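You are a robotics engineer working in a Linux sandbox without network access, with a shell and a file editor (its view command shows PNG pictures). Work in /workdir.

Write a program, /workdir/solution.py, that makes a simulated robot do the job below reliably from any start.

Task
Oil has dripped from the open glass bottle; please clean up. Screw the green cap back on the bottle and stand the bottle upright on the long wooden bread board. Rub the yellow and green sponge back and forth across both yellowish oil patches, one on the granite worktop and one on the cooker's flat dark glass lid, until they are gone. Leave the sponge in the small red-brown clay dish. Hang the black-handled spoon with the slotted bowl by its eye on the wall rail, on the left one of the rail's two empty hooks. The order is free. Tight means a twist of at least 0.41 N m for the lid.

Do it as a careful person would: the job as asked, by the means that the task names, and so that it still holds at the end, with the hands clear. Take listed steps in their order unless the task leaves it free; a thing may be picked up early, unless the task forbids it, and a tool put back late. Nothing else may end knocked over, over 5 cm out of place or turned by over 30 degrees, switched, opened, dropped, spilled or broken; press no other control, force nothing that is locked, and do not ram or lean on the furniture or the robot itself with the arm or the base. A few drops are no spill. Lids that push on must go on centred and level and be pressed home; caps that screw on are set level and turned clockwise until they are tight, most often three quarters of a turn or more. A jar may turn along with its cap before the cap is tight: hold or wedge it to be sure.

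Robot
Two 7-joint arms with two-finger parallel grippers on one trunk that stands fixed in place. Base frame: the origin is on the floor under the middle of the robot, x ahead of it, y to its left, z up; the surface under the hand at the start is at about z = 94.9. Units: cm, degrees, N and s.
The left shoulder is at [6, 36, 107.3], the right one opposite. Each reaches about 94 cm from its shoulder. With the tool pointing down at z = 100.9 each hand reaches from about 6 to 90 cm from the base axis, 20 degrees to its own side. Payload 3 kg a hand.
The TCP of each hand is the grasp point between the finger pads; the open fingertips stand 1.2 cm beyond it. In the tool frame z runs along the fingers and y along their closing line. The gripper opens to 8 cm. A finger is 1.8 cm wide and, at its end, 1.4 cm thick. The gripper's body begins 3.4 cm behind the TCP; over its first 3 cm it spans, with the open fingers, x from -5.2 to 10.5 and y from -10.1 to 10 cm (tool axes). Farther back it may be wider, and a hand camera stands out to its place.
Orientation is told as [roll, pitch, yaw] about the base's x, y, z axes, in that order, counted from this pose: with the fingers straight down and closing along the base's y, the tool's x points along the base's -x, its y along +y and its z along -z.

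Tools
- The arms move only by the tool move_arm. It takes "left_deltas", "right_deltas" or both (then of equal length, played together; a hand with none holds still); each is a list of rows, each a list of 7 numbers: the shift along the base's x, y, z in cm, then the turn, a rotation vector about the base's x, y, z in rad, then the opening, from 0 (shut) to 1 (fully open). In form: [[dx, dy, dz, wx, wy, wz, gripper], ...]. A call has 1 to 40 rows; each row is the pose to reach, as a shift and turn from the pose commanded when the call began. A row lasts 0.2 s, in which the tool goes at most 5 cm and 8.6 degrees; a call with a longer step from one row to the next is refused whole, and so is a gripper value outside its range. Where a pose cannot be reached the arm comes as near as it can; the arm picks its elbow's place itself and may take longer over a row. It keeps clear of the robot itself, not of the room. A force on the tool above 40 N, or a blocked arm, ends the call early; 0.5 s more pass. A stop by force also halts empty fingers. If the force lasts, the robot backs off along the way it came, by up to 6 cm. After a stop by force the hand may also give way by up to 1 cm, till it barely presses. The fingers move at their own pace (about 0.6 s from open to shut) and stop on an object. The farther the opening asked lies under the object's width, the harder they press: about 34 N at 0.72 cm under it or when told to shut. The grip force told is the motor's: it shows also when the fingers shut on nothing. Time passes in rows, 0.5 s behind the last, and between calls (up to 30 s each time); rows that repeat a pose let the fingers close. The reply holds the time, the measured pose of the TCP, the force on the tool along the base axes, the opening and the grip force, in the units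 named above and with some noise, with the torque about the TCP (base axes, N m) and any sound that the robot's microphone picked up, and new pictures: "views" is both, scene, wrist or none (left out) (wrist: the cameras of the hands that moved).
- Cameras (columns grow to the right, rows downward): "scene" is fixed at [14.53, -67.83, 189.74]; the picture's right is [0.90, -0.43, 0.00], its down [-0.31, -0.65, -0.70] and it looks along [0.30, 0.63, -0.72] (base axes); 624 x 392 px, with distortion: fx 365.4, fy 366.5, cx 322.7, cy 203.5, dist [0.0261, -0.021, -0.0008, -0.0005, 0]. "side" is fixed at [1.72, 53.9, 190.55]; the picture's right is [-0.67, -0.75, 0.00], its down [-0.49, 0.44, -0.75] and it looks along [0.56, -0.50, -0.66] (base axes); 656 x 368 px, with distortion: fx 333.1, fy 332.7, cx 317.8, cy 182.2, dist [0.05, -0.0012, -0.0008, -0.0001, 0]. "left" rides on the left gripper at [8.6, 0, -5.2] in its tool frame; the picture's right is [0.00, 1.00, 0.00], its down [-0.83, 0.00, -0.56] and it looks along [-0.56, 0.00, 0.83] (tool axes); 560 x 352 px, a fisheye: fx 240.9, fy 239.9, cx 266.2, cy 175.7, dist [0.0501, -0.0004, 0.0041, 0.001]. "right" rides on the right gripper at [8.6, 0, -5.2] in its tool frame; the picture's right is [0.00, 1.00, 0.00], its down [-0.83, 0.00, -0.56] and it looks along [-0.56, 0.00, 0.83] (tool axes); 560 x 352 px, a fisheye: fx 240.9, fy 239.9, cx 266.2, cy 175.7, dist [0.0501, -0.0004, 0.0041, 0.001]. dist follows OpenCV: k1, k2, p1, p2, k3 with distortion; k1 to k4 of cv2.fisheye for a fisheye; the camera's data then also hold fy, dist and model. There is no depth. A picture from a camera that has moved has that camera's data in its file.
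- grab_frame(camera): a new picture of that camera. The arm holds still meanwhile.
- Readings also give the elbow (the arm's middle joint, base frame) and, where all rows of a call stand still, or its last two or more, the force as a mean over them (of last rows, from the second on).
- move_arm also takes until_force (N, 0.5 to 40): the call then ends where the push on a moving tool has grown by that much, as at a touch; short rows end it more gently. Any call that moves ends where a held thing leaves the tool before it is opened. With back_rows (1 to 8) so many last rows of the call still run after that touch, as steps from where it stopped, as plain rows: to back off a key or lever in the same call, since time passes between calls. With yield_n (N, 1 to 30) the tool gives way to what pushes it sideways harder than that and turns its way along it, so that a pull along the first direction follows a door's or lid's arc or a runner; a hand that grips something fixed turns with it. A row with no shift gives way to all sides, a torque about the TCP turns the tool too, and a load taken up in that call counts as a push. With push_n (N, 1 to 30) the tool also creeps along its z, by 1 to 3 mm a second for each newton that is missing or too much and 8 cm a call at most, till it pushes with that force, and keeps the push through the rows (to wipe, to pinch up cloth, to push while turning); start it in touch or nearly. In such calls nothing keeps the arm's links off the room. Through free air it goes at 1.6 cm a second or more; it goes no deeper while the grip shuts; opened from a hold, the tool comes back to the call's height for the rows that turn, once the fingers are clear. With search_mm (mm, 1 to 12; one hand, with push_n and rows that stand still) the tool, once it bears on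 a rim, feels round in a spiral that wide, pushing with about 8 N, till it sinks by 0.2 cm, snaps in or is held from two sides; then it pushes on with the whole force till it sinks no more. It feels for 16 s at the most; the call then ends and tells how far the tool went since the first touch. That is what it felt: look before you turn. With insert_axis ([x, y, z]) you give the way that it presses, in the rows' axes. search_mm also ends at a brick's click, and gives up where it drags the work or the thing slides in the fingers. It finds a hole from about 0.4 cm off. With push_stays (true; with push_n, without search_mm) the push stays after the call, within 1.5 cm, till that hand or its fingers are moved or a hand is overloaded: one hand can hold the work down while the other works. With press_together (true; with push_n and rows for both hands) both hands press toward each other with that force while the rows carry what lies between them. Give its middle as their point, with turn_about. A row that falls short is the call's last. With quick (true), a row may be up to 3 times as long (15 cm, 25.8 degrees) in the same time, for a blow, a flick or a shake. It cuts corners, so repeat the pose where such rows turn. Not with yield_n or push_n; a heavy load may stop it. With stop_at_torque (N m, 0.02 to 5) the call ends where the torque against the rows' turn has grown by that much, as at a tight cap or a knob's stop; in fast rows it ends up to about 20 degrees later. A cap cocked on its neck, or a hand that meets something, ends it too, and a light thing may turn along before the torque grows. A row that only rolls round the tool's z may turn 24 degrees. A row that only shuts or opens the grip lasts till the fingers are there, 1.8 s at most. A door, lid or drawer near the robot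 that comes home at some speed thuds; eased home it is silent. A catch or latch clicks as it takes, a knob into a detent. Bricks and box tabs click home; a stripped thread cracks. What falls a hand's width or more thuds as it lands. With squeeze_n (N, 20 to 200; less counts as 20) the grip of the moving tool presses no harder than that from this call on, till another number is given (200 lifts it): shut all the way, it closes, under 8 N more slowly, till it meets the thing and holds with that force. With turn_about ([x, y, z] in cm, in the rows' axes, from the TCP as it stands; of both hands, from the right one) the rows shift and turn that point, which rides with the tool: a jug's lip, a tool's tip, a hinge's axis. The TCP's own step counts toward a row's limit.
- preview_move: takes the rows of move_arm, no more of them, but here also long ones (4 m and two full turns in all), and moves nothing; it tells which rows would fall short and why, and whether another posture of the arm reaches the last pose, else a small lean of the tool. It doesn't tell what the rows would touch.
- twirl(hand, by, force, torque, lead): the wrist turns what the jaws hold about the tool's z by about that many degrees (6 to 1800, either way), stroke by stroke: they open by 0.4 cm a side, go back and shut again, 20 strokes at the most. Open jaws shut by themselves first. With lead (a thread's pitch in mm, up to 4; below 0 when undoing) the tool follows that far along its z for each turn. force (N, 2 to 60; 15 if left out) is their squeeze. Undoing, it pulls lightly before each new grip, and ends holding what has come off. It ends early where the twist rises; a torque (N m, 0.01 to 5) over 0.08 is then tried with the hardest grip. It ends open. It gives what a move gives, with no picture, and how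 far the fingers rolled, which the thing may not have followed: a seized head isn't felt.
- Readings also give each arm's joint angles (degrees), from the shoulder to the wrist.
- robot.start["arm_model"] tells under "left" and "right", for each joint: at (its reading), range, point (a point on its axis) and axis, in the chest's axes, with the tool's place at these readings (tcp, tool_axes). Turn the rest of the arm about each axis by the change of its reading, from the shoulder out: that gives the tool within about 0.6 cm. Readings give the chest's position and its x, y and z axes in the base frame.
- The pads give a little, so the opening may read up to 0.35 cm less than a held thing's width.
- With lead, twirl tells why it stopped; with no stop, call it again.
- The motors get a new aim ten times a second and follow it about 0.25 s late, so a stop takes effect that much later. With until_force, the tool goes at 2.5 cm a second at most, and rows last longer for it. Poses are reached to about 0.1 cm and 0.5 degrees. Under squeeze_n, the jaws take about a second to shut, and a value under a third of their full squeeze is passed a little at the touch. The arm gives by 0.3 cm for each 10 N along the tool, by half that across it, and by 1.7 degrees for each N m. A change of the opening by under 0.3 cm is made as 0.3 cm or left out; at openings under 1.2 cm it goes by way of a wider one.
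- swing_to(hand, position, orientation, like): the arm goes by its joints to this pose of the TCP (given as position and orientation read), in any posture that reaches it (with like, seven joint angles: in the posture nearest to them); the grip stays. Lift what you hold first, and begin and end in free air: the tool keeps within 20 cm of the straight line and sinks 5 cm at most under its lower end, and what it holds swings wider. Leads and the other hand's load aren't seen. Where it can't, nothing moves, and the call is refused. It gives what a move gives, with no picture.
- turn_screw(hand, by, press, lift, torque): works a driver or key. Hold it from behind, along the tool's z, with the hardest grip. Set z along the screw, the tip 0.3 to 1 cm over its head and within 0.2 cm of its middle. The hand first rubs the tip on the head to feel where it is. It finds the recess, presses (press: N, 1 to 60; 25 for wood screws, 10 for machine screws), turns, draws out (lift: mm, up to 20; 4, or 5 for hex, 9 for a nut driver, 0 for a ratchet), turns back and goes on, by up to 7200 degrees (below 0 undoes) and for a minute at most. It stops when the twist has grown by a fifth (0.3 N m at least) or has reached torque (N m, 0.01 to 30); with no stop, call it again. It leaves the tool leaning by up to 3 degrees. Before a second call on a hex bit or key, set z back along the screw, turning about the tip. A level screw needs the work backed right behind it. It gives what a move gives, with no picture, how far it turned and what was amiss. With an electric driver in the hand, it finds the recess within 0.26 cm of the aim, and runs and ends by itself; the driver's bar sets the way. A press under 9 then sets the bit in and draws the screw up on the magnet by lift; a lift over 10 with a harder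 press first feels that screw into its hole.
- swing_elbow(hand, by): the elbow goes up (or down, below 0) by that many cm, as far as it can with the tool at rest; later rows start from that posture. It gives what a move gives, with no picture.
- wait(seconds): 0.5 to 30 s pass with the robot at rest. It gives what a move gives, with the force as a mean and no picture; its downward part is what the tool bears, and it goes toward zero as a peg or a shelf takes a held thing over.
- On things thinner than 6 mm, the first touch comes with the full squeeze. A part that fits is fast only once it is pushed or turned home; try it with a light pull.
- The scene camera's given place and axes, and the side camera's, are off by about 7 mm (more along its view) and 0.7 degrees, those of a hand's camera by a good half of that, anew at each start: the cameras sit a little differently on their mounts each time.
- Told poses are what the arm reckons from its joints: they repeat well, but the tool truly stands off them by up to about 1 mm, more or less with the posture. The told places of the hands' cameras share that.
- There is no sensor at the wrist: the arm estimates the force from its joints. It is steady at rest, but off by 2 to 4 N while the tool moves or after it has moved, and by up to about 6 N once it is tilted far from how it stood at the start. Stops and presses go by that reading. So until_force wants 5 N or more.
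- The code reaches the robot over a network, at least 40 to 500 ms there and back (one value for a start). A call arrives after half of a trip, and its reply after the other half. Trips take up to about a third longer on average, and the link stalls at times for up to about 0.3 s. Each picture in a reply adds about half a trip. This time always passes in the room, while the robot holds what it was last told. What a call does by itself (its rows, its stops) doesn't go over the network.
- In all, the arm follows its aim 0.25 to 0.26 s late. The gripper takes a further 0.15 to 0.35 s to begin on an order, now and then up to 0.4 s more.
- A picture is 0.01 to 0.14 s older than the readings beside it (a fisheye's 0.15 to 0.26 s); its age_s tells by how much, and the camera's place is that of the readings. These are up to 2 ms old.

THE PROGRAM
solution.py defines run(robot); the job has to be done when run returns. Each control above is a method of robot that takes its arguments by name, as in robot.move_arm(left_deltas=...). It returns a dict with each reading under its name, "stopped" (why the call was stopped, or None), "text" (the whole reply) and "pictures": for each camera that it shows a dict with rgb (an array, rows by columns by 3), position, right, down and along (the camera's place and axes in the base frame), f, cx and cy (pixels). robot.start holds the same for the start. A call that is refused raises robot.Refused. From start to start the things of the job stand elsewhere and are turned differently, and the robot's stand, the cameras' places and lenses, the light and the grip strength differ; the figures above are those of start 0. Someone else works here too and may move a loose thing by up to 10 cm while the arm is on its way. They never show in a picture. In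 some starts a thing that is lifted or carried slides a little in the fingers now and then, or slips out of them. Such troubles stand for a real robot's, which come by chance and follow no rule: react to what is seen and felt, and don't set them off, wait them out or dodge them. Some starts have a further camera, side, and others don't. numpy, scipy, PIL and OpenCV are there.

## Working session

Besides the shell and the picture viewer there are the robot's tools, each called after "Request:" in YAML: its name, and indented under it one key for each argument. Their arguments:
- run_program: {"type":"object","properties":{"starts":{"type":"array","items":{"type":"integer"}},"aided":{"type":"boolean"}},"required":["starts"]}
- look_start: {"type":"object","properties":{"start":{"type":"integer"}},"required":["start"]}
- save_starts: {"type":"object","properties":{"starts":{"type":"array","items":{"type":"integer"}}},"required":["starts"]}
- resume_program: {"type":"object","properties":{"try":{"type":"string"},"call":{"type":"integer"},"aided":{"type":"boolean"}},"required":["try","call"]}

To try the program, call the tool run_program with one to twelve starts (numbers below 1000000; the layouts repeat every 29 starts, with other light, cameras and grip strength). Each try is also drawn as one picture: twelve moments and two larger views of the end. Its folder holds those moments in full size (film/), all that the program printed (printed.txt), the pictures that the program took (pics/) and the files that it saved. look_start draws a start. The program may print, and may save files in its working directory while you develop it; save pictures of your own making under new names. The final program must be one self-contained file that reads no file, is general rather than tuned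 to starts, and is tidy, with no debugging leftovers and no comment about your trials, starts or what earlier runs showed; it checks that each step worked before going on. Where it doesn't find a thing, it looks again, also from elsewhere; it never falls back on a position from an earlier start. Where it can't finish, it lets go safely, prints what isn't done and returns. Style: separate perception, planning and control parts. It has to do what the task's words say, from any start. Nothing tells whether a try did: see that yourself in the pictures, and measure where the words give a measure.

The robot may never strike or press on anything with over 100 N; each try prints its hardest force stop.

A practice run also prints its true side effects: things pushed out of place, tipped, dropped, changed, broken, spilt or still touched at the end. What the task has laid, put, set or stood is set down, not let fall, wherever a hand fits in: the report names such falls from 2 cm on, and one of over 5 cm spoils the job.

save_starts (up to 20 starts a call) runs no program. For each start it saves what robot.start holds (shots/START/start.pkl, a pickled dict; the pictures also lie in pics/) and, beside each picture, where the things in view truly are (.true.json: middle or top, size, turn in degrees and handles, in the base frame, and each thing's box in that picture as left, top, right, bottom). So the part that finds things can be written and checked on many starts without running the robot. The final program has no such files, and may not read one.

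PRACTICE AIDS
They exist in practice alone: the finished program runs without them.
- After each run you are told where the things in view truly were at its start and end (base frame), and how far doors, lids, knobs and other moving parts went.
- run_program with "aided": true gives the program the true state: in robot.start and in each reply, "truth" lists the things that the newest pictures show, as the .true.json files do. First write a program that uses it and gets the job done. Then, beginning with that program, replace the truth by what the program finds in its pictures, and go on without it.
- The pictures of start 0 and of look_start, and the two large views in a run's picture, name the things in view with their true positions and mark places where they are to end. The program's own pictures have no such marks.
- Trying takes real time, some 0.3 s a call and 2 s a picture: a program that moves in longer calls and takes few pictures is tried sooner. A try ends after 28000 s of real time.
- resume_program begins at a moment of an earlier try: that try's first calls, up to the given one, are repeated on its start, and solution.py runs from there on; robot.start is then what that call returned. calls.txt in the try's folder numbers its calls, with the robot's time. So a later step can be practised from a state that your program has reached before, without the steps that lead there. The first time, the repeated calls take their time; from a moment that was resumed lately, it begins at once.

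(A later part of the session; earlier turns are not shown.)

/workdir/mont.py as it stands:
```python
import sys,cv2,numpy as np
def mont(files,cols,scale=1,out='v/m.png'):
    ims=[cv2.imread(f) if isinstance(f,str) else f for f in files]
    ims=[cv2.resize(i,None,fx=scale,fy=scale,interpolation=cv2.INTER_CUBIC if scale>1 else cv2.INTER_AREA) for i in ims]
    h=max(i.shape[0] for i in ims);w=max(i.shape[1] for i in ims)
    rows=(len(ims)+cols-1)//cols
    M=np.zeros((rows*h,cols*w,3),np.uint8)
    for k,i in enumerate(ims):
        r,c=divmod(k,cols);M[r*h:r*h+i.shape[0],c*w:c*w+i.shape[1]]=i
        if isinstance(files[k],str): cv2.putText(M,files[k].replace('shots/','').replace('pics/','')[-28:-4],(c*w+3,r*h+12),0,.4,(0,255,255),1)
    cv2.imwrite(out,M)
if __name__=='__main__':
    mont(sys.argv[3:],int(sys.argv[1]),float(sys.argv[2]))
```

Request:
run_program:
  starts: [0,1,5,9,17,25]
  aided: true

```text
start 0: the program ran to its end; ended at 24 s after 8 calls; force stops 0; side effects: none; picture: runs/004_start0/film.png
truly, at the start (base frame, cm): screw-top oil bottle middle [35.8, 10.4, 107.3], turned -26.0 degrees; long bread board middle [65.9, -10.0, 95.7], turned -90.0 degrees; sponge middle [41.3, -22.3, 96.5]; small clay dish middle [56.4, 34.3, 96.8], turned -94.0 degrees; slotted spoon middle [66.6, 18.0, 95.7], turned -90.0 degrees; tool rail hook 6 top [84.8, -13.0, 137.1], turned -90.0 degrees
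truly, at the end (base frame, cm): screw-top oil bottle middle [35.8, 10.4, 107.3], turned -26.0 degrees; long bread board middle [65.9, -10.0, 95.7], turned -90.0 degrees; sponge middle [41.3, -22.3, 96.5]; small clay dish middle [56.4, 34.3, 96.8], turned -94.0 degrees; slotted spoon middle [66.6, 18.0, 95.7], turned -90.0 degrees; tool rail hook 6 top [84.8, -13.0, 137.1], turned -90.0 degrees; bottle opener middle [85.1, 8.7, 126.5], turned -90.0 degrees; sauce spoon middle [85.1, 15.5, 124.6], turned -90.0 degrees; tea strainer middle [85.0, -5.5, 127.1], turned -90.0 degrees; potato masher middle [85.1, 2.5, 122.6], turned -90.0 degrees; serving spoon middle [85.0, -24.5, 119.6], turned -90.0 degrees; lid middle [52.0, -15.0, 95.7], turned -90.0 degrees; balloon whisk middle [85.1, 21.5, 120.7], turned -90.0 degrees
w 7.99 0.0 q [30.9, -35.4, 0.4, 105.5, 0.2, 109.9, 31.3] None
both right t 2.1 [32.0, -19.98, 137.96] [0.0, -0.1, 0.1] F [-0.3, 0.8, 1.4] T [0.03, 0.0, -0.13] w 7.99 0.0 q [7.9, -36.9, 12.6, 105.3, 8.0, 110.7, 20.8] None
both left t 4.5 [48.05, 17.97, 126.99] [0.3, 29.9, 0.1] F [0.9, 0.3, 2.7] T [0.03, 0.0, 0.01] w 7.99 0.0 q [27.4, 2.9, -9.5, 83.6, 10.6, 121.9, 21.2] None
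both right t 4.5 [47.98, -18.02, 126.97] [-0.1, 30.0, -0.2] F [-1.4, 0.5, 1.2] T [0.25, 0.07, -0.14] w 7.99 0.0 q [6.3, 2.8, 12.2, 83.9, 10.1, 121.6, 22.0] None
both left t 8.1 [44.97, 24.0, 126.96] [-0.3, 15.3, -75.1] F [1.0, 0.9, 2.0] T [-0.03, 0.11, 0.03] w 7.99 0.0 q [35.7, -20.2, -9.7, 109.3, -14.7, 101.0, -49.6] None
both right t 8.1 [45.01, -24.0, 127.06] [0.2, 15.1, 75.0] F [0.4, 0.9, 0.8] T [-0.05, 0.14, -0.08] w 7.99 0.1 q [11.4, -20.3, 9.5, 109.5, -9.0, 99.4, -55.7] None
both left t 11.7 [39.98, 19.98, 127.05] [0.1, -0.2, 0.0] F [-0.3, 1.0, 1.1] T [-0.11, -0.03, -0.09] w 7.99 0.0 q [23.3, -31.5, 1.5, 120.1, 0.6, 91.3, 24.6] None
both right t 11.7 [39.99, -19.98, 127.01] [-0.1, 0.0, 0.0] F [0.8, 0.3, 1.0] T [0.04, 0.15, -0.05] w 7.99 0.1 q [1.0, -33.3, 16.8, 119.8, 9.0, 92.3, 15.6] None
both left t 15.2 [48.0, 18.04, 126.99] [-0.1, 25.0, 75.0] F [0.0, 0.9, -0.4] T [-0.19, 0.14, -0.13] w 7.99 0.0 q [10.8, -18.8, 1.2, 111.9, 25.4, 88.3, 85.9] None
both right t 15.2 [48.02, -18.0, 127.02] [0.1, 24.8, -74.9] F [-1.4, 0.0, 1.4] T [-0.03, 0.03, -0.12] w 7.99 0.0 q [-11.4, -19.9, 19.1, 111.1, 31.0, 91.6, 81.1] None
both left t 19.2 [45.03, 20.02, 134.98] [0.3, -24.9, 0.1] F [-2.0, 0.9, -0.4] T [-0.19, -0.18, -0.16] w 7.99 0.1 q [21.7, -34.6, 3.5, 118.2, -8.9, 74.0, 26.0] None
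both right t 19.2 [44.99, -20.03, 134.96] [-0.2, -24.9, 0.0] F [1.2, 1.6, 1.5] T [-0.2, -0.13, -0.03] w 7.99 0.0 q [-0.8, -37.3, 17.7, 118.4, 4.0, 73.3, 15.5] None
both left t 21.4 [47.95, 21.94, 139.0] [-0.3, -55.0, 0.0] F [-3.4, 2.7, -0.9] T [-0.32, -0.22, -0.29] w 7.99 0.1 q [15.7, -43.4, 4.8, 132.5, -21.2, 39.9, 30.6] None
both right t 21.4 [48.0, -21.96, 139.05] [0.2, -54.9, -0.2] F [1.9, 2.6, 1.2] T [-0.19, -0.11, -0.24] w 7.99 0.1 q [-3.3, -46.0, 17.8, 133.0, -0.1, 37.8, 15.9] None
both left t 23.7 [51.99, 14.0, 139.0] [-0.3, -55.0, 0.0] F [-2.4, 4.0, -0.2] T [-0.37, -0.22, -0.28] w 7.99 0.1 q [13.3, -31.3, 12.9, 122.7, -24.5, 39.8, 39.4] None
both right t 23.7 [51.99, -14.07, 138.95] [0.2, -54.8, -0.2] F [1.8, 1.6, 2.4] T [-0.11, -0.01, -0.1] w 7.99 0.1 q [-9.3, -36.4, 29.3, 123.6, -3.4, 37.0, 25.2] None

start 1: the program ran to its end; ended at 24 s after 8 calls; force stops 0; side effects: none; picture: runs/004_start1/film.png
truly, at the start (base frame, cm): screw-top oil bottle middle [45.3, -23.7, 107.3], turned -69.0 degrees; long bread board middle [70.0, -8.5, 95.7], turned -89.0 degrees; sponge middle [32.2, -24.0, 96.5]; small clay dish middle [56.8, 33.9, 96.8], turned 143.0 degrees; slotted spoon middle [66.6, 18.2, 95.7], turned -90.0 degrees; tool rail hook 6 top [84.8, -13.0, 137.1], turned -90.0 degrees
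truly, at the end (base frame, cm): screw-top oil bottle middle [45.3, -23.7, 107.3], turned -69.0 degrees; long bread board middle [70.0, -8.5, 95.7], turned -89.0 degrees; sponge middle [32.2, -24.0, 96.5]; small clay dish middle [56.8, 33.9, 96.8], turned 143.0 degrees; slotted spoon middle [66.6, 18.2, 95.7], turned -90.0 degrees; tool rail hook 6 top [84.8, -13.0, 137.1], turned -90.0 degrees; bottle opener middle [85.1, 8.7, 126.5], turned -90.0 degrees; sauce spoon middle [85.1, 15.5, 124.6], turned -90.0 degrees; tea strainer middle [85.0, -5.5, 127.1], turned -90.0 degrees; potato masher middle [85.1, 2.5, 122.6], turned -90.0 degrees; serving spoon middle [85.0, -24.5, 119.6], turned -90.0 degrees; balloon whisk middle [85.1, 21.5, 120.7], turned -90.0 degrees; lid middle [52.0, -15.0, 95.7], turned -90.0 degrees
] w 8.0 0.1 q [30.5, -35.5, 0.6, 105.4, 0.4, 110.0, 31.1] None
both right t 2.3 [32.0, -20.01, 138.01] [-0.1, 0.0, 0.0] F [-1.7, -0.1, 1.6] T [0.01, -0.02, -0.21] w 8.0 0.1 q [22.2, -35.5, 5.1, 105.3, 3.1, 110.1, 27.4] None
both left t 4.6 [48.08, 17.96, 126.99] [-0.1, 29.8, 0.2] F [1.0, 1.6, -2.0] T [-0.21, 0.07, -0.13] w 8.0 0.1 q [26.9, 2.8, -9.1, 83.8, 10.9, 121.6, 21.3] None
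both right t 4.6 [48.06, -18.04, 126.99] [-0.1, 30.1, -0.3] F [1.1, 0.7, -0.8] T [-0.1, 0.15, -0.03] w 8.0 0.1 q [19.4, 2.9, -1.5, 83.6, 10.6, 121.9, 21.5] None
both left t 8.3 [44.94, 23.99, 126.95] [0.1, 15.3, -75.2] F [0.1, -0.3, -3.1] T [0.04, 0.03, 0.07] w 8.0 0.0 q [35.4, -20.5, -9.3, 109.6, -14.9, 100.5, -49.7] None
both right t 8.3 [44.96, -23.91, 126.96] [0.2, 14.9, 75.4] F [-0.4, 1.6, -0.3] T [-0.15, 0.08, -0.18] w 8.0 0.1 q [24.6, -20.1, -0.9, 109.7, -12.0, 99.8, -52.6] None
both left t 12.0 [40.03, 20.04, 127.06] [-0.2, -0.2, 0.1] F [0.1, 1.1, -2.1] T [-0.29, -0.06, 0.02] w 8.0 0.0 q [23.1, -31.5, 1.4, 120.1, 0.9, 91.1, 24.4] None
both right t 12.0 [39.97, -20.02, 127.07] [-0.1, 0.3, -0.2] F [-1.2, 0.3, 0.5] T [-0.01, -0.03, -0.11] w 8.0 0.1 q [15.1, -31.5, 7.1, 119.7, 3.7, 91.9, 21.5] None
both left t 15.6 [47.99, 17.94, 126.96] [0.4, 25.0, 75.3] F [0.7, 1.7, -2.0] T [-0.38, -0.09, -0.19] w 8.0 0.1 q [10.7, -18.5, 1.4, 111.6, 25.4, 88.8, 86.2] None
both right t 15.6 [48.01, -18.02, 126.97] [0.0, 24.6, -74.7] F [-1.9, 1.6, -1.4] T [-0.28, -0.15, -0.07] w 8.0 0.0 q [2.9, -18.8, 7.7, 111.5, 27.0, 89.5, 84.1] None
both left t 19.6 [45.01, 20.01, 134.99] [0.0, -24.8, -0.3] F [0.8, 0.7, -0.7] T [-0.09, 0.3, 0.0] w 8.0 0.0 q [22.3, -34.7, 3.0, 118.2, -8.8, 73.9, 25.6] None
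both right t 19.6 [45.01, -20.02, 135.0] [0.2, -24.8, -0.3] F [-1.1, -2.0, -1.1] T [0.07, 0.11, -0.06] w 8.0 0.1 q [13.0, -35.2, 9.0, 118.3, -3.7, 73.4, 22.1] None
both left t 21.8 [48.04, 21.99, 139.04] [0.1, -54.9, 0.0] F [2.0, -0.8, -0.3] T [0.1, 0.23, 0.19] w 8.0 0.0 q [15.9, -43.2, 4.7, 132.2, -21.7, 40.3, 30.9] None
both right t 21.8 [48.03, -22.0, 138.98] [0.3, -54.9, 0.2] F [-2.5, -2.0, -0.6] T [-0.12, 0.15, -0.22] w 8.0 0.0 q [8.3, -44.0, 9.7, 132.8, -13.1, 38.5, 24.7] None
both left t 24.0 [51.97, 13.98, 138.96] [0.1, -54.9, 0.0] F [0.0, 1.4, -1.5] T [-0.07, 0.02, -0.02] w 8.0 0.2 q [12.3, -31.4, 13.8, 122.7, -24.0, 39.9, 39.2] None
both right t 24.0 [51.98, -13.98, 138.99] [-0.3, -55.2, 0.1] F [-2.3, -0.6, 1.1] T [-0.06, 0.29, -0.03] w 8.0 0.0 q [3.0, -33.1, 20.7, 123.3, -16.6, 38.0, 34.2] None

start 5: the program ran to its end; ended at 24 s after 8 calls; force stops 0; side effects: none; picture: runs/004_start5/film.png
truly, at the start (base frame, cm): screw-top oil bottle middle [51.7, 7.6, 107.3], turned -109.0 degrees; long bread board middle [75.0, -8.5, 95.7], turned -89.0 degrees; sponge middle [47.3, -22.9, 96.5]; small clay dish middle [48.3, 41.8, 96.8], turned 156.0 degrees; slotted spoon middle [71.6, 18.2, 95.7], turned -90.0 degrees; tool rail hook 6 top [89.8, -13.0, 137.1], turned -90.0 degrees
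truly, at the end (base frame, cm): screw-top oil bottle middle [51.7, 7.6, 107.3], turned -109.0 degrees; long bread board middle [75.0, -8.5, 95.7], turned -89.0 degrees; sponge middle [47.3, -22.9, 96.5]; small clay dish middle [48.3, 41.8, 96.8], turned 156.0 degrees; slotted spoon middle [71.6, 18.2, 95.7], turned -90.0 degrees; tool rail hook 6 top [89.8, -13.0, 137.1], turned -90.0 degrees; bottle opener middle [90.1, 8.7, 126.5], turned -90.0 degrees; sauce spoon middle [90.0, 15.5, 124.6], turned -90.0 degrees; tea strainer middle [90.0, -5.5, 127.1], turned -90.0 degrees; potato masher middle [90.0, 2.5, 122.6], turned -90.0 degrees; lid middle [57.0, -15.0, 95.7], turned -90.0 degrees
 w 8.0 0.1 q [29.3, -35.4, 1.2, 105.4, 0.8, 109.9, 30.5] None
both right t 1.9 [32.03, -20.0, 137.97] [0.0, 0.0, 0.0] F [0.0, -0.5, -1.4] T [0.24, -0.11, 0.05] w 8.0 0.1 q [16.8, -35.9, 8.0, 105.3, 5.0, 110.3, 24.9] None
both left t 4.2 [47.93, 17.97, 126.97] [-0.3, 30.1, -0.1] F [0.0, 0.9, -2.0] T [-0.02, 0.08, 0.01] w 8.0 0.0 q [25.8, 2.8, -8.1, 83.8, 11.0, 121.9, 21.1] None
both right t 4.2 [47.98, -18.01, 126.96] [0.2, 30.1, 0.3] F [0.6, -0.1, 0.8] T [0.07, 0.1, -0.04] w 8.0 0.1 q [14.4, 2.8, 3.8, 83.8, 10.5, 121.7, 21.3] None
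both left t 7.8 [45.02, 24.02, 126.98] [0.2, 15.2, -74.8] F [-0.7, -1.0, -0.6] T [-0.07, -0.13, 0.05] w 8.0 0.0 q [33.7, -20.3, -8.0, 109.5, -14.4, 100.4, -49.8] None
both right t 7.8 [45.03, -23.98, 127.06] [0.0, 14.8, 74.7] F [-1.1, -2.1, -0.1] T [0.33, -0.2, 0.1] w 8.0 0.2 q [19.5, -20.1, 3.0, 109.6, -10.7, 99.5, -53.4] None
both left t 11.4 [40.03, 19.96, 127.04] [0.3, -0.3, -0.1] F [-1.5, 1.5, -0.8] T [-0.15, -0.13, -0.02] w 8.0 0.0 q [21.6, -31.5, 2.7, 120.1, 1.0, 91.2, 23.8] None
both right t 11.4 [39.95, -19.96, 126.97] [-0.3, 0.1, 0.0] F [-0.8, 0.4, -1.1] T [0.24, -0.21, -0.12] w 8.0 0.0 q [8.7, -32.2, 11.7, 119.9, 6.0, 92.0, 18.8] None
both left t 14.9 [48.02, 18.02, 127.03] [0.0, 25.2, 75.1] F [-0.5, 2.8, -1.0] T [-0.29, 0.05, -0.01] w 8.0 0.0 q [9.1, -18.7, 2.5, 111.7, 26.0, 88.7, 85.6] None
both right t 14.9 [48.01, -18.03, 127.05] [0.3, 25.1, -75.0] F [-2.0, -0.6, -1.9] T [0.3, -0.44, -0.24] w 8.0 0.1 q [-3.6, -19.4, 12.8, 111.6, 29.2, 90.2, 82.7] None
both left t 18.9 [44.95, 20.01, 134.99] [-0.2, -24.9, 0.0] F [-1.6, -0.4, 1.1] T [-0.04, -0.09, 0.09] w 8.0 0.2 q [20.2, -34.9, 4.4, 118.4, -7.6, 73.6, 25.0] None
both right t 18.9 [45.05, -20.04, 135.01] [-0.2, -24.9, -0.1] F [-1.3, -1.4, -0.5] T [0.18, -0.29, 0.14] w 8.0 0.1 q [7.5, -35.8, 12.6, 118.3, -0.9, 73.3, 19.5] None
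both left t 21.0 [47.99, 21.98, 139.04] [-0.1, -55.2, 0.2] F [-3.3, -0.3, 1.9] T [-0.09, 0.03, 0.15] w 8.0 0.1 q [13.9, -43.5, 6.1, 132.6, -20.1, 39.5, 30.0] None
both right t 21.0 [47.93, -21.94, 138.97] [0.0, -55.1, 0.1] F [-2.1, -2.0, -0.2] T [0.19, -0.66, 0.2] w 8.0 0.0 q [3.5, -44.8, 13.1, 133.1, -8.3, 37.9, 21.6] None
both left t 23.2 [52.0, 14.03, 138.91] [-0.1, -55.1, -0.2] F [-2.6, -0.2, 1.2] T [0.01, 0.05, 0.13] w 8.0 0.1 q [10.3, -31.8, 15.1, 123.1, -22.3, 39.0, 37.9] None
both right t 23.2 [52.01, -13.98, 139.01] [0.0, -55.0, 0.1] F [-2.5, -0.3, -0.1] T [0.2, -0.38, 0.1] w 8.0 0.0 q [-1.8, -34.2, 24.0, 123.4, -11.5, 37.4, 30.6] None

start 9: the program ran to its end; ended at 24 s after 8 calls; force stops 0; side effects: none; picture: runs/004_start9/film.png
truly, at the start (base frame, cm): screw-top oil bottle middle [44.0, -22.3, 107.3], turned -80.0 degrees; long bread board middle [70.0, -8.5, 95.7], turned -89.0 degrees; sponge middle [53.0, -27.4, 96.5]; small clay dish middle [43.7, 32.9, 96.8], turned 139.0 degrees; slotted spoon middle [66.6, 18.2, 95.7], turned -90.0 degrees; tool rail hook 6 top [84.8, -13.0, 137.1], turned -90.0 degrees
truly, at the end (base frame, cm): screw-top oil bottle middle [44.0, -22.3, 107.3], turned -80.0 degrees; long bread board middle [70.0, -8.5, 95.7], turned -89.0 degrees; sponge middle [53.0, -27.4, 96.5]; small clay dish middle [43.7, 32.9, 96.8], turned 139.0 degrees; slotted spoon middle [66.6, 18.2, 95.7], turned -90.0 degrees; tool rail hook 6 top [84.8, -13.0, 137.1], turned -90.0 degrees; bottle opener middle [85.1, 8.7, 126.5], turned -90.0 degrees; sauce spoon middle [85.0, 15.5, 124.6], turned -90.0 degrees; tea strainer middle [85.0, -5.5, 127.1], turned -90.0 degrees; potato masher middle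 [85.0, 2.5, 122.6], turned -90.0 degrees; serving spoon middle [85.1, -24.5, 119.6], turned -90.0 degrees; balloon whisk middle [85.1, 21.5, 120.7], turned -90.0 degrees; lid middle [52.0, -15.0, 95.7], turned -90.0 degrees
7.99 0.1 q [27.6, -35.3, 2.1, 105.3, 1.4, 110.0, 29.9] None
both right t 2.3 [31.98, -20.04, 138.04] [0.0, 0.0, -0.1] F [0.8, 0.5, 0.0] T [-0.1, 0.32, 0.29] w 7.99 0.1 q [4.8, -37.3, 14.0, 105.1, 9.0, 111.1, 19.4] None
both left t 4.6 [47.94, 18.01, 126.97] [-0.3, 30.0, -0.3] F [-0.6, 0.1, -0.8] T [0.19, -0.12, 0.15] w 7.99 0.0 q [24.3, 2.7, -6.5, 84.0, 10.8, 121.7, 20.9] None
both right t 4.6 [48.04, -18.01, 126.92] [0.2, 29.9, 0.1] F [-0.3, -0.4, -1.8] T [-0.09, 0.29, 0.19] w 7.99 0.2 q [3.5, 2.8, 15.1, 84.0, 10.1, 121.4, 21.8] None
both left t 8.2 [45.05, 23.96, 126.99] [0.4, 15.2, -74.8] F [1.5, 0.0, -1.0] T [0.13, -0.06, 0.01] w 7.99 0.1 q [32.6, -20.3, -7.1, 109.6, -14.3, 100.3, -50.1] None
both right t 8.2 [45.0, -24.02, 127.04] [0.0, 15.1, 74.8] F [2.0, -1.6, -1.6] T [-0.07, 0.07, 0.17] w 7.99 0.1 q [8.7, -20.6, 11.7, 109.7, -8.4, 99.0, -56.2] None
both left t 11.8 [40.0, 20.0, 126.96] [0.0, -0.3, 0.1] F [1.5, 0.3, -1.0] T [-0.11, 0.0, 0.07] w 7.99 0.0 q [20.6, -31.6, 3.3, 120.3, 1.6, 91.1, 23.6] None
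both right t 11.8 [39.97, -19.96, 126.99] [-0.2, -0.1, 0.1] F [0.3, 0.8, -0.6] T [-0.31, 0.1, 0.06] w 7.99 0.0 q [-1.6, -33.8, 18.6, 119.9, 10.1, 92.4, 14.4] None
both left t 15.4 [47.97, 18.0, 127.11] [-0.4, 25.0, 74.9] F [0.4, -1.1, -1.7] T [-0.04, -0.17, -0.04] w 7.99 0.0 q [8.3, -19.0, 3.2, 111.9, 26.1, 88.5, 85.3] None
both right t 15.4 [48.02, -18.01, 127.02] [-0.1, 25.0, -74.9] F [0.2, -0.2, 0.0] T [-0.12, 0.07, 0.37] w 7.99 0.0 q [-15.7, -20.3, 22.4, 110.9, 32.2, 92.5, 80.1] None
both left t 19.2 [45.04, 20.0, 134.95] [0.3, -24.8, -0.1] F [1.0, -0.5, -0.3] T [0.04, 0.01, 0.05] w 7.99 0.1 q [19.4, -34.7, 5.0, 118.2, -7.6, 73.7, 24.8] None
both right t 19.2 [44.99, -20.0, 135.02] [0.3, -24.9, 0.0] F [0.3, -0.5, -1.7] T [0.01, -0.05, 0.21] w 7.99 0.1 q [-4.1, -37.9, 19.6, 118.4, 6.5, 73.4, 13.6] None
both left t 21.4 [47.92, 22.03, 138.95] [-0.4, -54.8, 0.2] F [1.1, -1.1, 0.5] T [-0.36, 0.06, 0.14] w 7.99 0.0 q [13.8, -43.5, 6.0, 132.6, -19.1, 39.6, 29.1] None
both right t 21.4 [48.0, -21.97, 138.97] [-0.2, -55.0, 0.2] F [-0.6, -0.1, -2.3] T [0.04, -0.24, 0.08] w 7.99 0.1 q [-6.1, -46.8, 19.6, 133.2, 3.3, 37.7, 13.2] None
both left t 23.6 [52.08, 14.01, 139.02] [0.0, -55.3, 0.0] F [0.3, -0.4, 0.5] T [-0.12, 0.28, -0.01] w 7.99 0.0 q [9.5, -31.8, 15.8, 122.9, -22.1, 38.8, 37.9] None
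both right t 23.6 [52.03, -14.07, 138.95] [-0.2, -54.9, 0.2] F [-0.4, -1.2, -0.6] T [0.05, -0.03, 0.41] w 7.99 0.0 q [-12.3, -37.4, 31.4, 123.6, 0.0, 36.8, 22.6] None

start 17: the program ran to its end; ended at 24 s after 8 calls; force stops 0; side effects: none; picture: runs/004_start17/film.png
truly, at the start (base frame, cm): screw-top oil bottle middle [51.1, 17.5, 107.3], turned -22.0 degrees; long bread board middle [70.0, 1.5, 95.7], turned -89.0 degrees; sponge middle [44.2, -13.0, 96.5]; small clay dish middle [35.3, 39.9, 96.8], turned 137.0 degrees; slotted spoon middle [66.6, 28.2, 95.7], turned -90.0 degrees; tool rail hook 6 top [84.8, -3.0, 137.1], turned -90.0 degrees
truly, at the end (base frame, cm): screw-top oil bottle middle [51.1, 17.5, 107.3], turned -22.0 degrees; long bread board middle [70.0, 1.5, 95.7], turned -89.0 degrees; sponge middle [44.2, -13.0, 96.5]; small clay dish middle [35.3, 39.9, 96.8], turned 137.0 degrees; slotted spoon middle [66.6, 28.2, 95.7], turned -90.0 degrees; tool rail hook 6 top [84.8, -3.0, 137.1], turned -90.0 degrees; bottle opener middle [85.1, 18.7, 126.5], turned -90.0 degrees; potato masher middle [85.1, 12.5, 122.6], turned -90.0 degrees; sauce spoon middle [85.1, 25.5, 124.6], turned -90.0 degrees; tea strainer middle [85.0, 4.5, 127.1], turned -90.0 degrees; serving spoon middle [85.0, -14.5, 119.6], turned -90.0 degrees; lid middle [52.0, -5.0, 95.7], turned -90.0 degrees
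.99 0.1 q [21.9, -35.7, 5.3, 105.6, 3.1, 109.9, 27.3] None
both right t 1.9 [32.03, -20.02, 137.95] [-0.1, 0.0, -0.1] F [-0.6, 0.1, 0.5] T [-0.05, -0.09, 0.15] w 7.99 0.0 q [29.2, -35.4, 1.3, 105.5, 0.7, 109.9, 30.6] None
both left t 4.2 [48.02, 18.02, 127.06] [0.0, 30.3, 0.2] F [-0.9, -0.1, 1.0] T [0.01, -0.14, 0.3] w 7.99 0.1 q [19.1, 3.0, -1.2, 83.4, 10.7, 122.2, 21.5] None
both right t 4.2 [48.05, -18.02, 126.98] [0.2, 30.0, 0.2] F [-0.2, 1.1, 0.8] T [-0.19, -0.08, 0.06] w 7.99 0.1 q [25.8, 2.8, -8.1, 83.7, 10.8, 121.8, 20.9] None
both left t 7.9 [44.94, 23.97, 127.01] [0.1, 14.9, -75.2] F [0.6, 0.2, 1.9] T [0.05, 0.01, 0.08] w 7.99 0.1 q [24.2, -20.3, -0.6, 109.9, -12.0, 99.6, -52.6] None
both right t 7.9 [44.93, -23.97, 127.07] [0.1, 15.0, 75.0] F [0.2, 1.9, 0.5] T [-0.23, -0.1, 0.05] w 7.99 0.1 q [33.3, -20.3, -7.7, 109.4, -14.1, 100.6, -50.1] None
both left t 11.6 [40.06, 20.03, 126.99] [-0.2, 0.1, 0.1] F [-0.1, -0.5, 1.8] T [0.03, -0.08, -0.07] w 7.99 0.1 q [14.8, -31.7, 7.2, 120.0, 4.0, 91.5, 21.1] None
both right t 11.6 [40.03, -20.05, 127.0] [-0.1, 0.1, 0.0] F [1.1, 0.3, 0.5] T [-0.01, 0.09, 0.08] w 7.99 0.2 q [21.2, -31.4, 2.8, 119.9, 1.4, 91.5, 23.6] None
both left t 15.2 [47.97, 17.99, 127.02] [0.0, 24.9, 74.9] F [-0.5, -1.1, 0.2] T [-0.04, -0.14, 0.14] w 7.99 0.0 q [2.6, -18.8, 7.9, 111.5, 27.4, 89.6, 84.1] None
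both right t 15.2 [47.95, -17.92, 127.02] [0.0, 24.8, -74.9] F [-0.5, 0.3, 1.4] T [-0.32, -0.11, 0.03] w 7.99 0.0 q [8.8, -18.7, 3.0, 111.7, 25.7, 88.7, 85.6] None
both left t 19.1 [45.0, 19.99, 134.98] [-0.1, -24.8, 0.0] F [1.0, 0.3, 0.7] T [-0.03, 0.06, -0.14] w 7.99 0.0 q [12.9, -35.3, 9.1, 118.3, -3.6, 73.4, 21.7] None
both right t 19.1 [45.08, -20.0, 134.98] [0.3, -24.7, -0.2] F [-0.1, -0.5, -0.9] T [-0.07, -0.15, 0.02] w 7.99 0.0 q [20.3, -34.6, 4.2, 118.2, -7.6, 73.8, 25.1] None
both left t 21.3 [47.95, 22.05, 138.98] [0.2, -55.0, -0.1] F [1.7, 1.7, 0.0] T [-0.16, -0.03, -0.38] w 7.99 0.0 q [7.8, -44.2, 10.1, 132.9, -13.2, 38.6, 24.9] None
both right t 21.3 [47.91, -22.02, 138.97] [-0.1, -55.3, -0.1] F [1.4, -1.1, -3.1] T [0.0, -0.13, 0.08] w 7.99 0.0 q [14.0, -43.6, 6.0, 132.8, -20.3, 39.5, 30.1] None
both left t 23.5 [52.04, 13.94, 138.97] [0.1, -55.0, -0.1] F [2.3, 3.0, 0.3] T [-0.3, 0.08, -0.48] w 7.99 0.0 q [3.0, -32.9, 20.6, 123.1, -16.2, 38.2, 33.9] None
both right t 23.5 [52.02, -14.01, 139.02] [0.0, -55.1, 0.2] F [1.1, -1.2, -2.3] T [-0.02, -0.25, 0.29] w 7.99 0.0 q [10.4, -31.7, 15.1, 122.9, -22.4, 39.2, 37.9] None

start 25: the program ran to its end; ended at 23 s after 8 calls; force stops 0; side effects: none; picture: runs/004_start25/film.png
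truly, at the start (base frame, cm): screw-top oil bottle middle [36.0, -11.9, 107.3], turned 94.0 degrees; long bread board middle [70.0, 1.5, 95.7], turned -89.0 degrees; sponge middle [52.9, -15.1, 96.5]; small clay dish middle [52.5, 53.1, 96.8], turned 106.0 degrees; slotted spoon middle [66.6, 28.2, 95.7], turned -90.0 degrees; tool rail hook 6 top [84.8, -3.0, 137.1], turned -90.0 degrees
truly, at the end (base frame, cm): screw-top oil bottle middle [36.0, -11.9, 107.3], turned 94.0 degrees; long bread board middle [70.0, 1.5, 95.7], turned -89.0 degrees; sponge middle [52.9, -15.1, 96.5]; small clay dish middle [52.5, 53.1, 96.8], turned 106.0 degrees; slotted spoon middle [66.6, 28.2, 95.7], turned -90.0 degrees; tool rail hook 6 top [84.8, -3.0, 137.1], turned -90.0 degrees; bottle opener middle [85.1, 18.7, 126.5], turned -90.0 degrees; potato masher middle [85.0, 12.5, 122.6], turned -90.0 degrees; sauce spoon middle [85.0, 25.5, 124.6], turned -90.0 degrees; tea strainer middle [85.0, 4.5, 127.1], turned -90.0 degrees; serving spoon middle [85.1, -14.5, 119.6], turned -90.0 degrees; lid middle [52.0, -5.0, 95.7], turned -90.0 degrees
 -0.1] w 8.0 0.2 q [30.7, -35.3, 0.5, 105.5, 0.3, 109.9, 31.2] None
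both right t 1.8 [32.02, -19.99, 137.94] [0.0, 0.0, 0.0] F [-0.3, 0.9, -0.8] T [0.11, 0.0, 0.05] w 8.0 0.1 q [26.9, -35.5, 2.5, 105.5, 1.6, 109.8, 29.5] None
both left t 4.1 [47.97, 18.0, 126.99] [-0.1, 29.9, -0.1] F [-0.4, 0.6, -1.5] T [-0.04, 0.04, -0.06] w 8.0 0.1 q [27.2, 2.7, -9.4, 83.9, 10.9, 121.7, 20.9] None
both right t 4.1 [47.94, -17.97, 127.01] [0.2, 29.9, 0.1] F [0.5, -0.8, -1.1] T [-0.02, 0.02, 0.01] w 8.0 0.1 q [23.7, 2.6, -5.8, 83.9, 10.8, 121.6, 21.2] None
both left t 7.6 [45.03, 24.01, 127.06] [0.1, 15.1, -74.9] F [-0.2, 0.8, -0.9] T [0.03, -0.08, -0.05] w 8.0 0.0 q [35.2, -20.3, -9.3, 109.3, -14.7, 100.7, -49.5] None
both right t 7.6 [45.06, -24.03, 127.05] [-0.1, 15.0, 74.9] F [1.1, -1.7, -2.0] T [0.19, 0.07, -0.47] w 8.0 0.1 q [28.8, -20.1, -4.3, 109.4, -13.2, 100.1, -51.2] None
both left t 11.0 [39.99, 20.04, 126.97] [0.0, -0.1, 0.0] F [-0.6, -0.3, 0.8] T [0.07, -0.21, -0.06] w 8.0 0.1 q [23.0, -31.6, 1.5, 120.3, 0.7, 91.2, 24.3] None
both right t 11.0 [39.95, -20.02, 126.98] [-0.2, 0.0, 0.1] F [0.1, -0.5, -1.6] T [0.3, 0.12, -0.13] w 8.0 0.1 q [19.3, -31.6, 4.2, 120.2, 2.0, 91.4, 22.9] None
both left t 14.5 [48.02, 17.97, 127.06] [0.2, 25.1, 75.0] F [-0.9, 0.0, -1.1] T [-0.05, -0.04, -0.04] w 8.0 0.1 q [10.6, -18.5, 1.4, 111.5, 25.5, 88.7, 85.9] None
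both right t 14.5 [48.02, -17.97, 127.01] [0.0, 25.0, -75.1] F [0.5, -1.0, -0.6] T [0.15, 0.04, -0.13] w 8.0 0.1 q [7.0, -18.7, 4.3, 111.7, 26.3, 88.9, 85.2] None
both left t 18.4 [45.01, 20.04, 134.98] [0.0, -24.9, -0.1] F [1.3, 0.9, 1.0] T [0.0, 0.22, -0.03] w 8.0 0.2 q [21.8, -34.7, 3.4, 118.3, -8.6, 73.8, 25.6] None
both right t 18.4 [45.0, -20.02, 135.04] [-0.2, -24.8, 0.1] F [0.2, 0.8, -2.7] T [0.3, -0.06, -0.19] w 8.0 0.0 q [18.1, -34.8, 5.8, 118.1, -6.7, 73.8, 24.1] None
both left t 20.5 [47.98, 21.94, 138.94] [-0.2, -55.2, 0.1] F [-0.5, 0.8, 0.7] T [-0.07, 0.03, -0.13] w 8.0 0.0 q [15.4, -43.4, 5.0, 132.7, -21.3, 39.6, 30.8] None
both right t 20.5 [48.04, -21.98, 138.96] [0.5, -55.2, -0.5] F [0.7, 1.1, -3.0] T [0.13, -0.13, -0.09] w 8.0 0.0 q [12.3, -43.6, 7.1, 132.8, -18.0, 38.9, 28.6] None
both left t 22.6 [51.99, 14.02, 139.03] [-0.2, -55.2, 0.2] F [0.0, 2.4, 0.4] T [-0.16, 0.03, -0.26] w 8.0 0.0 q [11.7, -31.6, 14.2, 122.8, -23.6, 39.4, 39.0] None
both right t 22.6 [51.93, -14.03, 138.96] [0.0, -55.0, 0.1] F [1.3, 0.2, -2.6] T [0.2, -0.02, -0.25] w 8.0 0.1 q [8.2, -32.2, 16.8, 123.1, -20.6, 38.9, 36.8] None
```

```bash
cd /workdir; ls runs/004_start17/pics | grep png | tr '\n' ' '; python3 mont.py 3 0.9 $(ls runs/004_start17/pics/*.png | grep -v 000_ | grep 'left') $(ls runs/004_start5/pics/*.png | grep -v 000_ | grep 'right')
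```

```text
000_left.png 000_right.png 000_scene.png 000_side.png 002_left.png 002_right.png 003_left.png 003_right.png 005_left.png 005_right.png 006_left.png 006_right.png 009_left.png 009_right.png 011_left.png 011_right.png 
```

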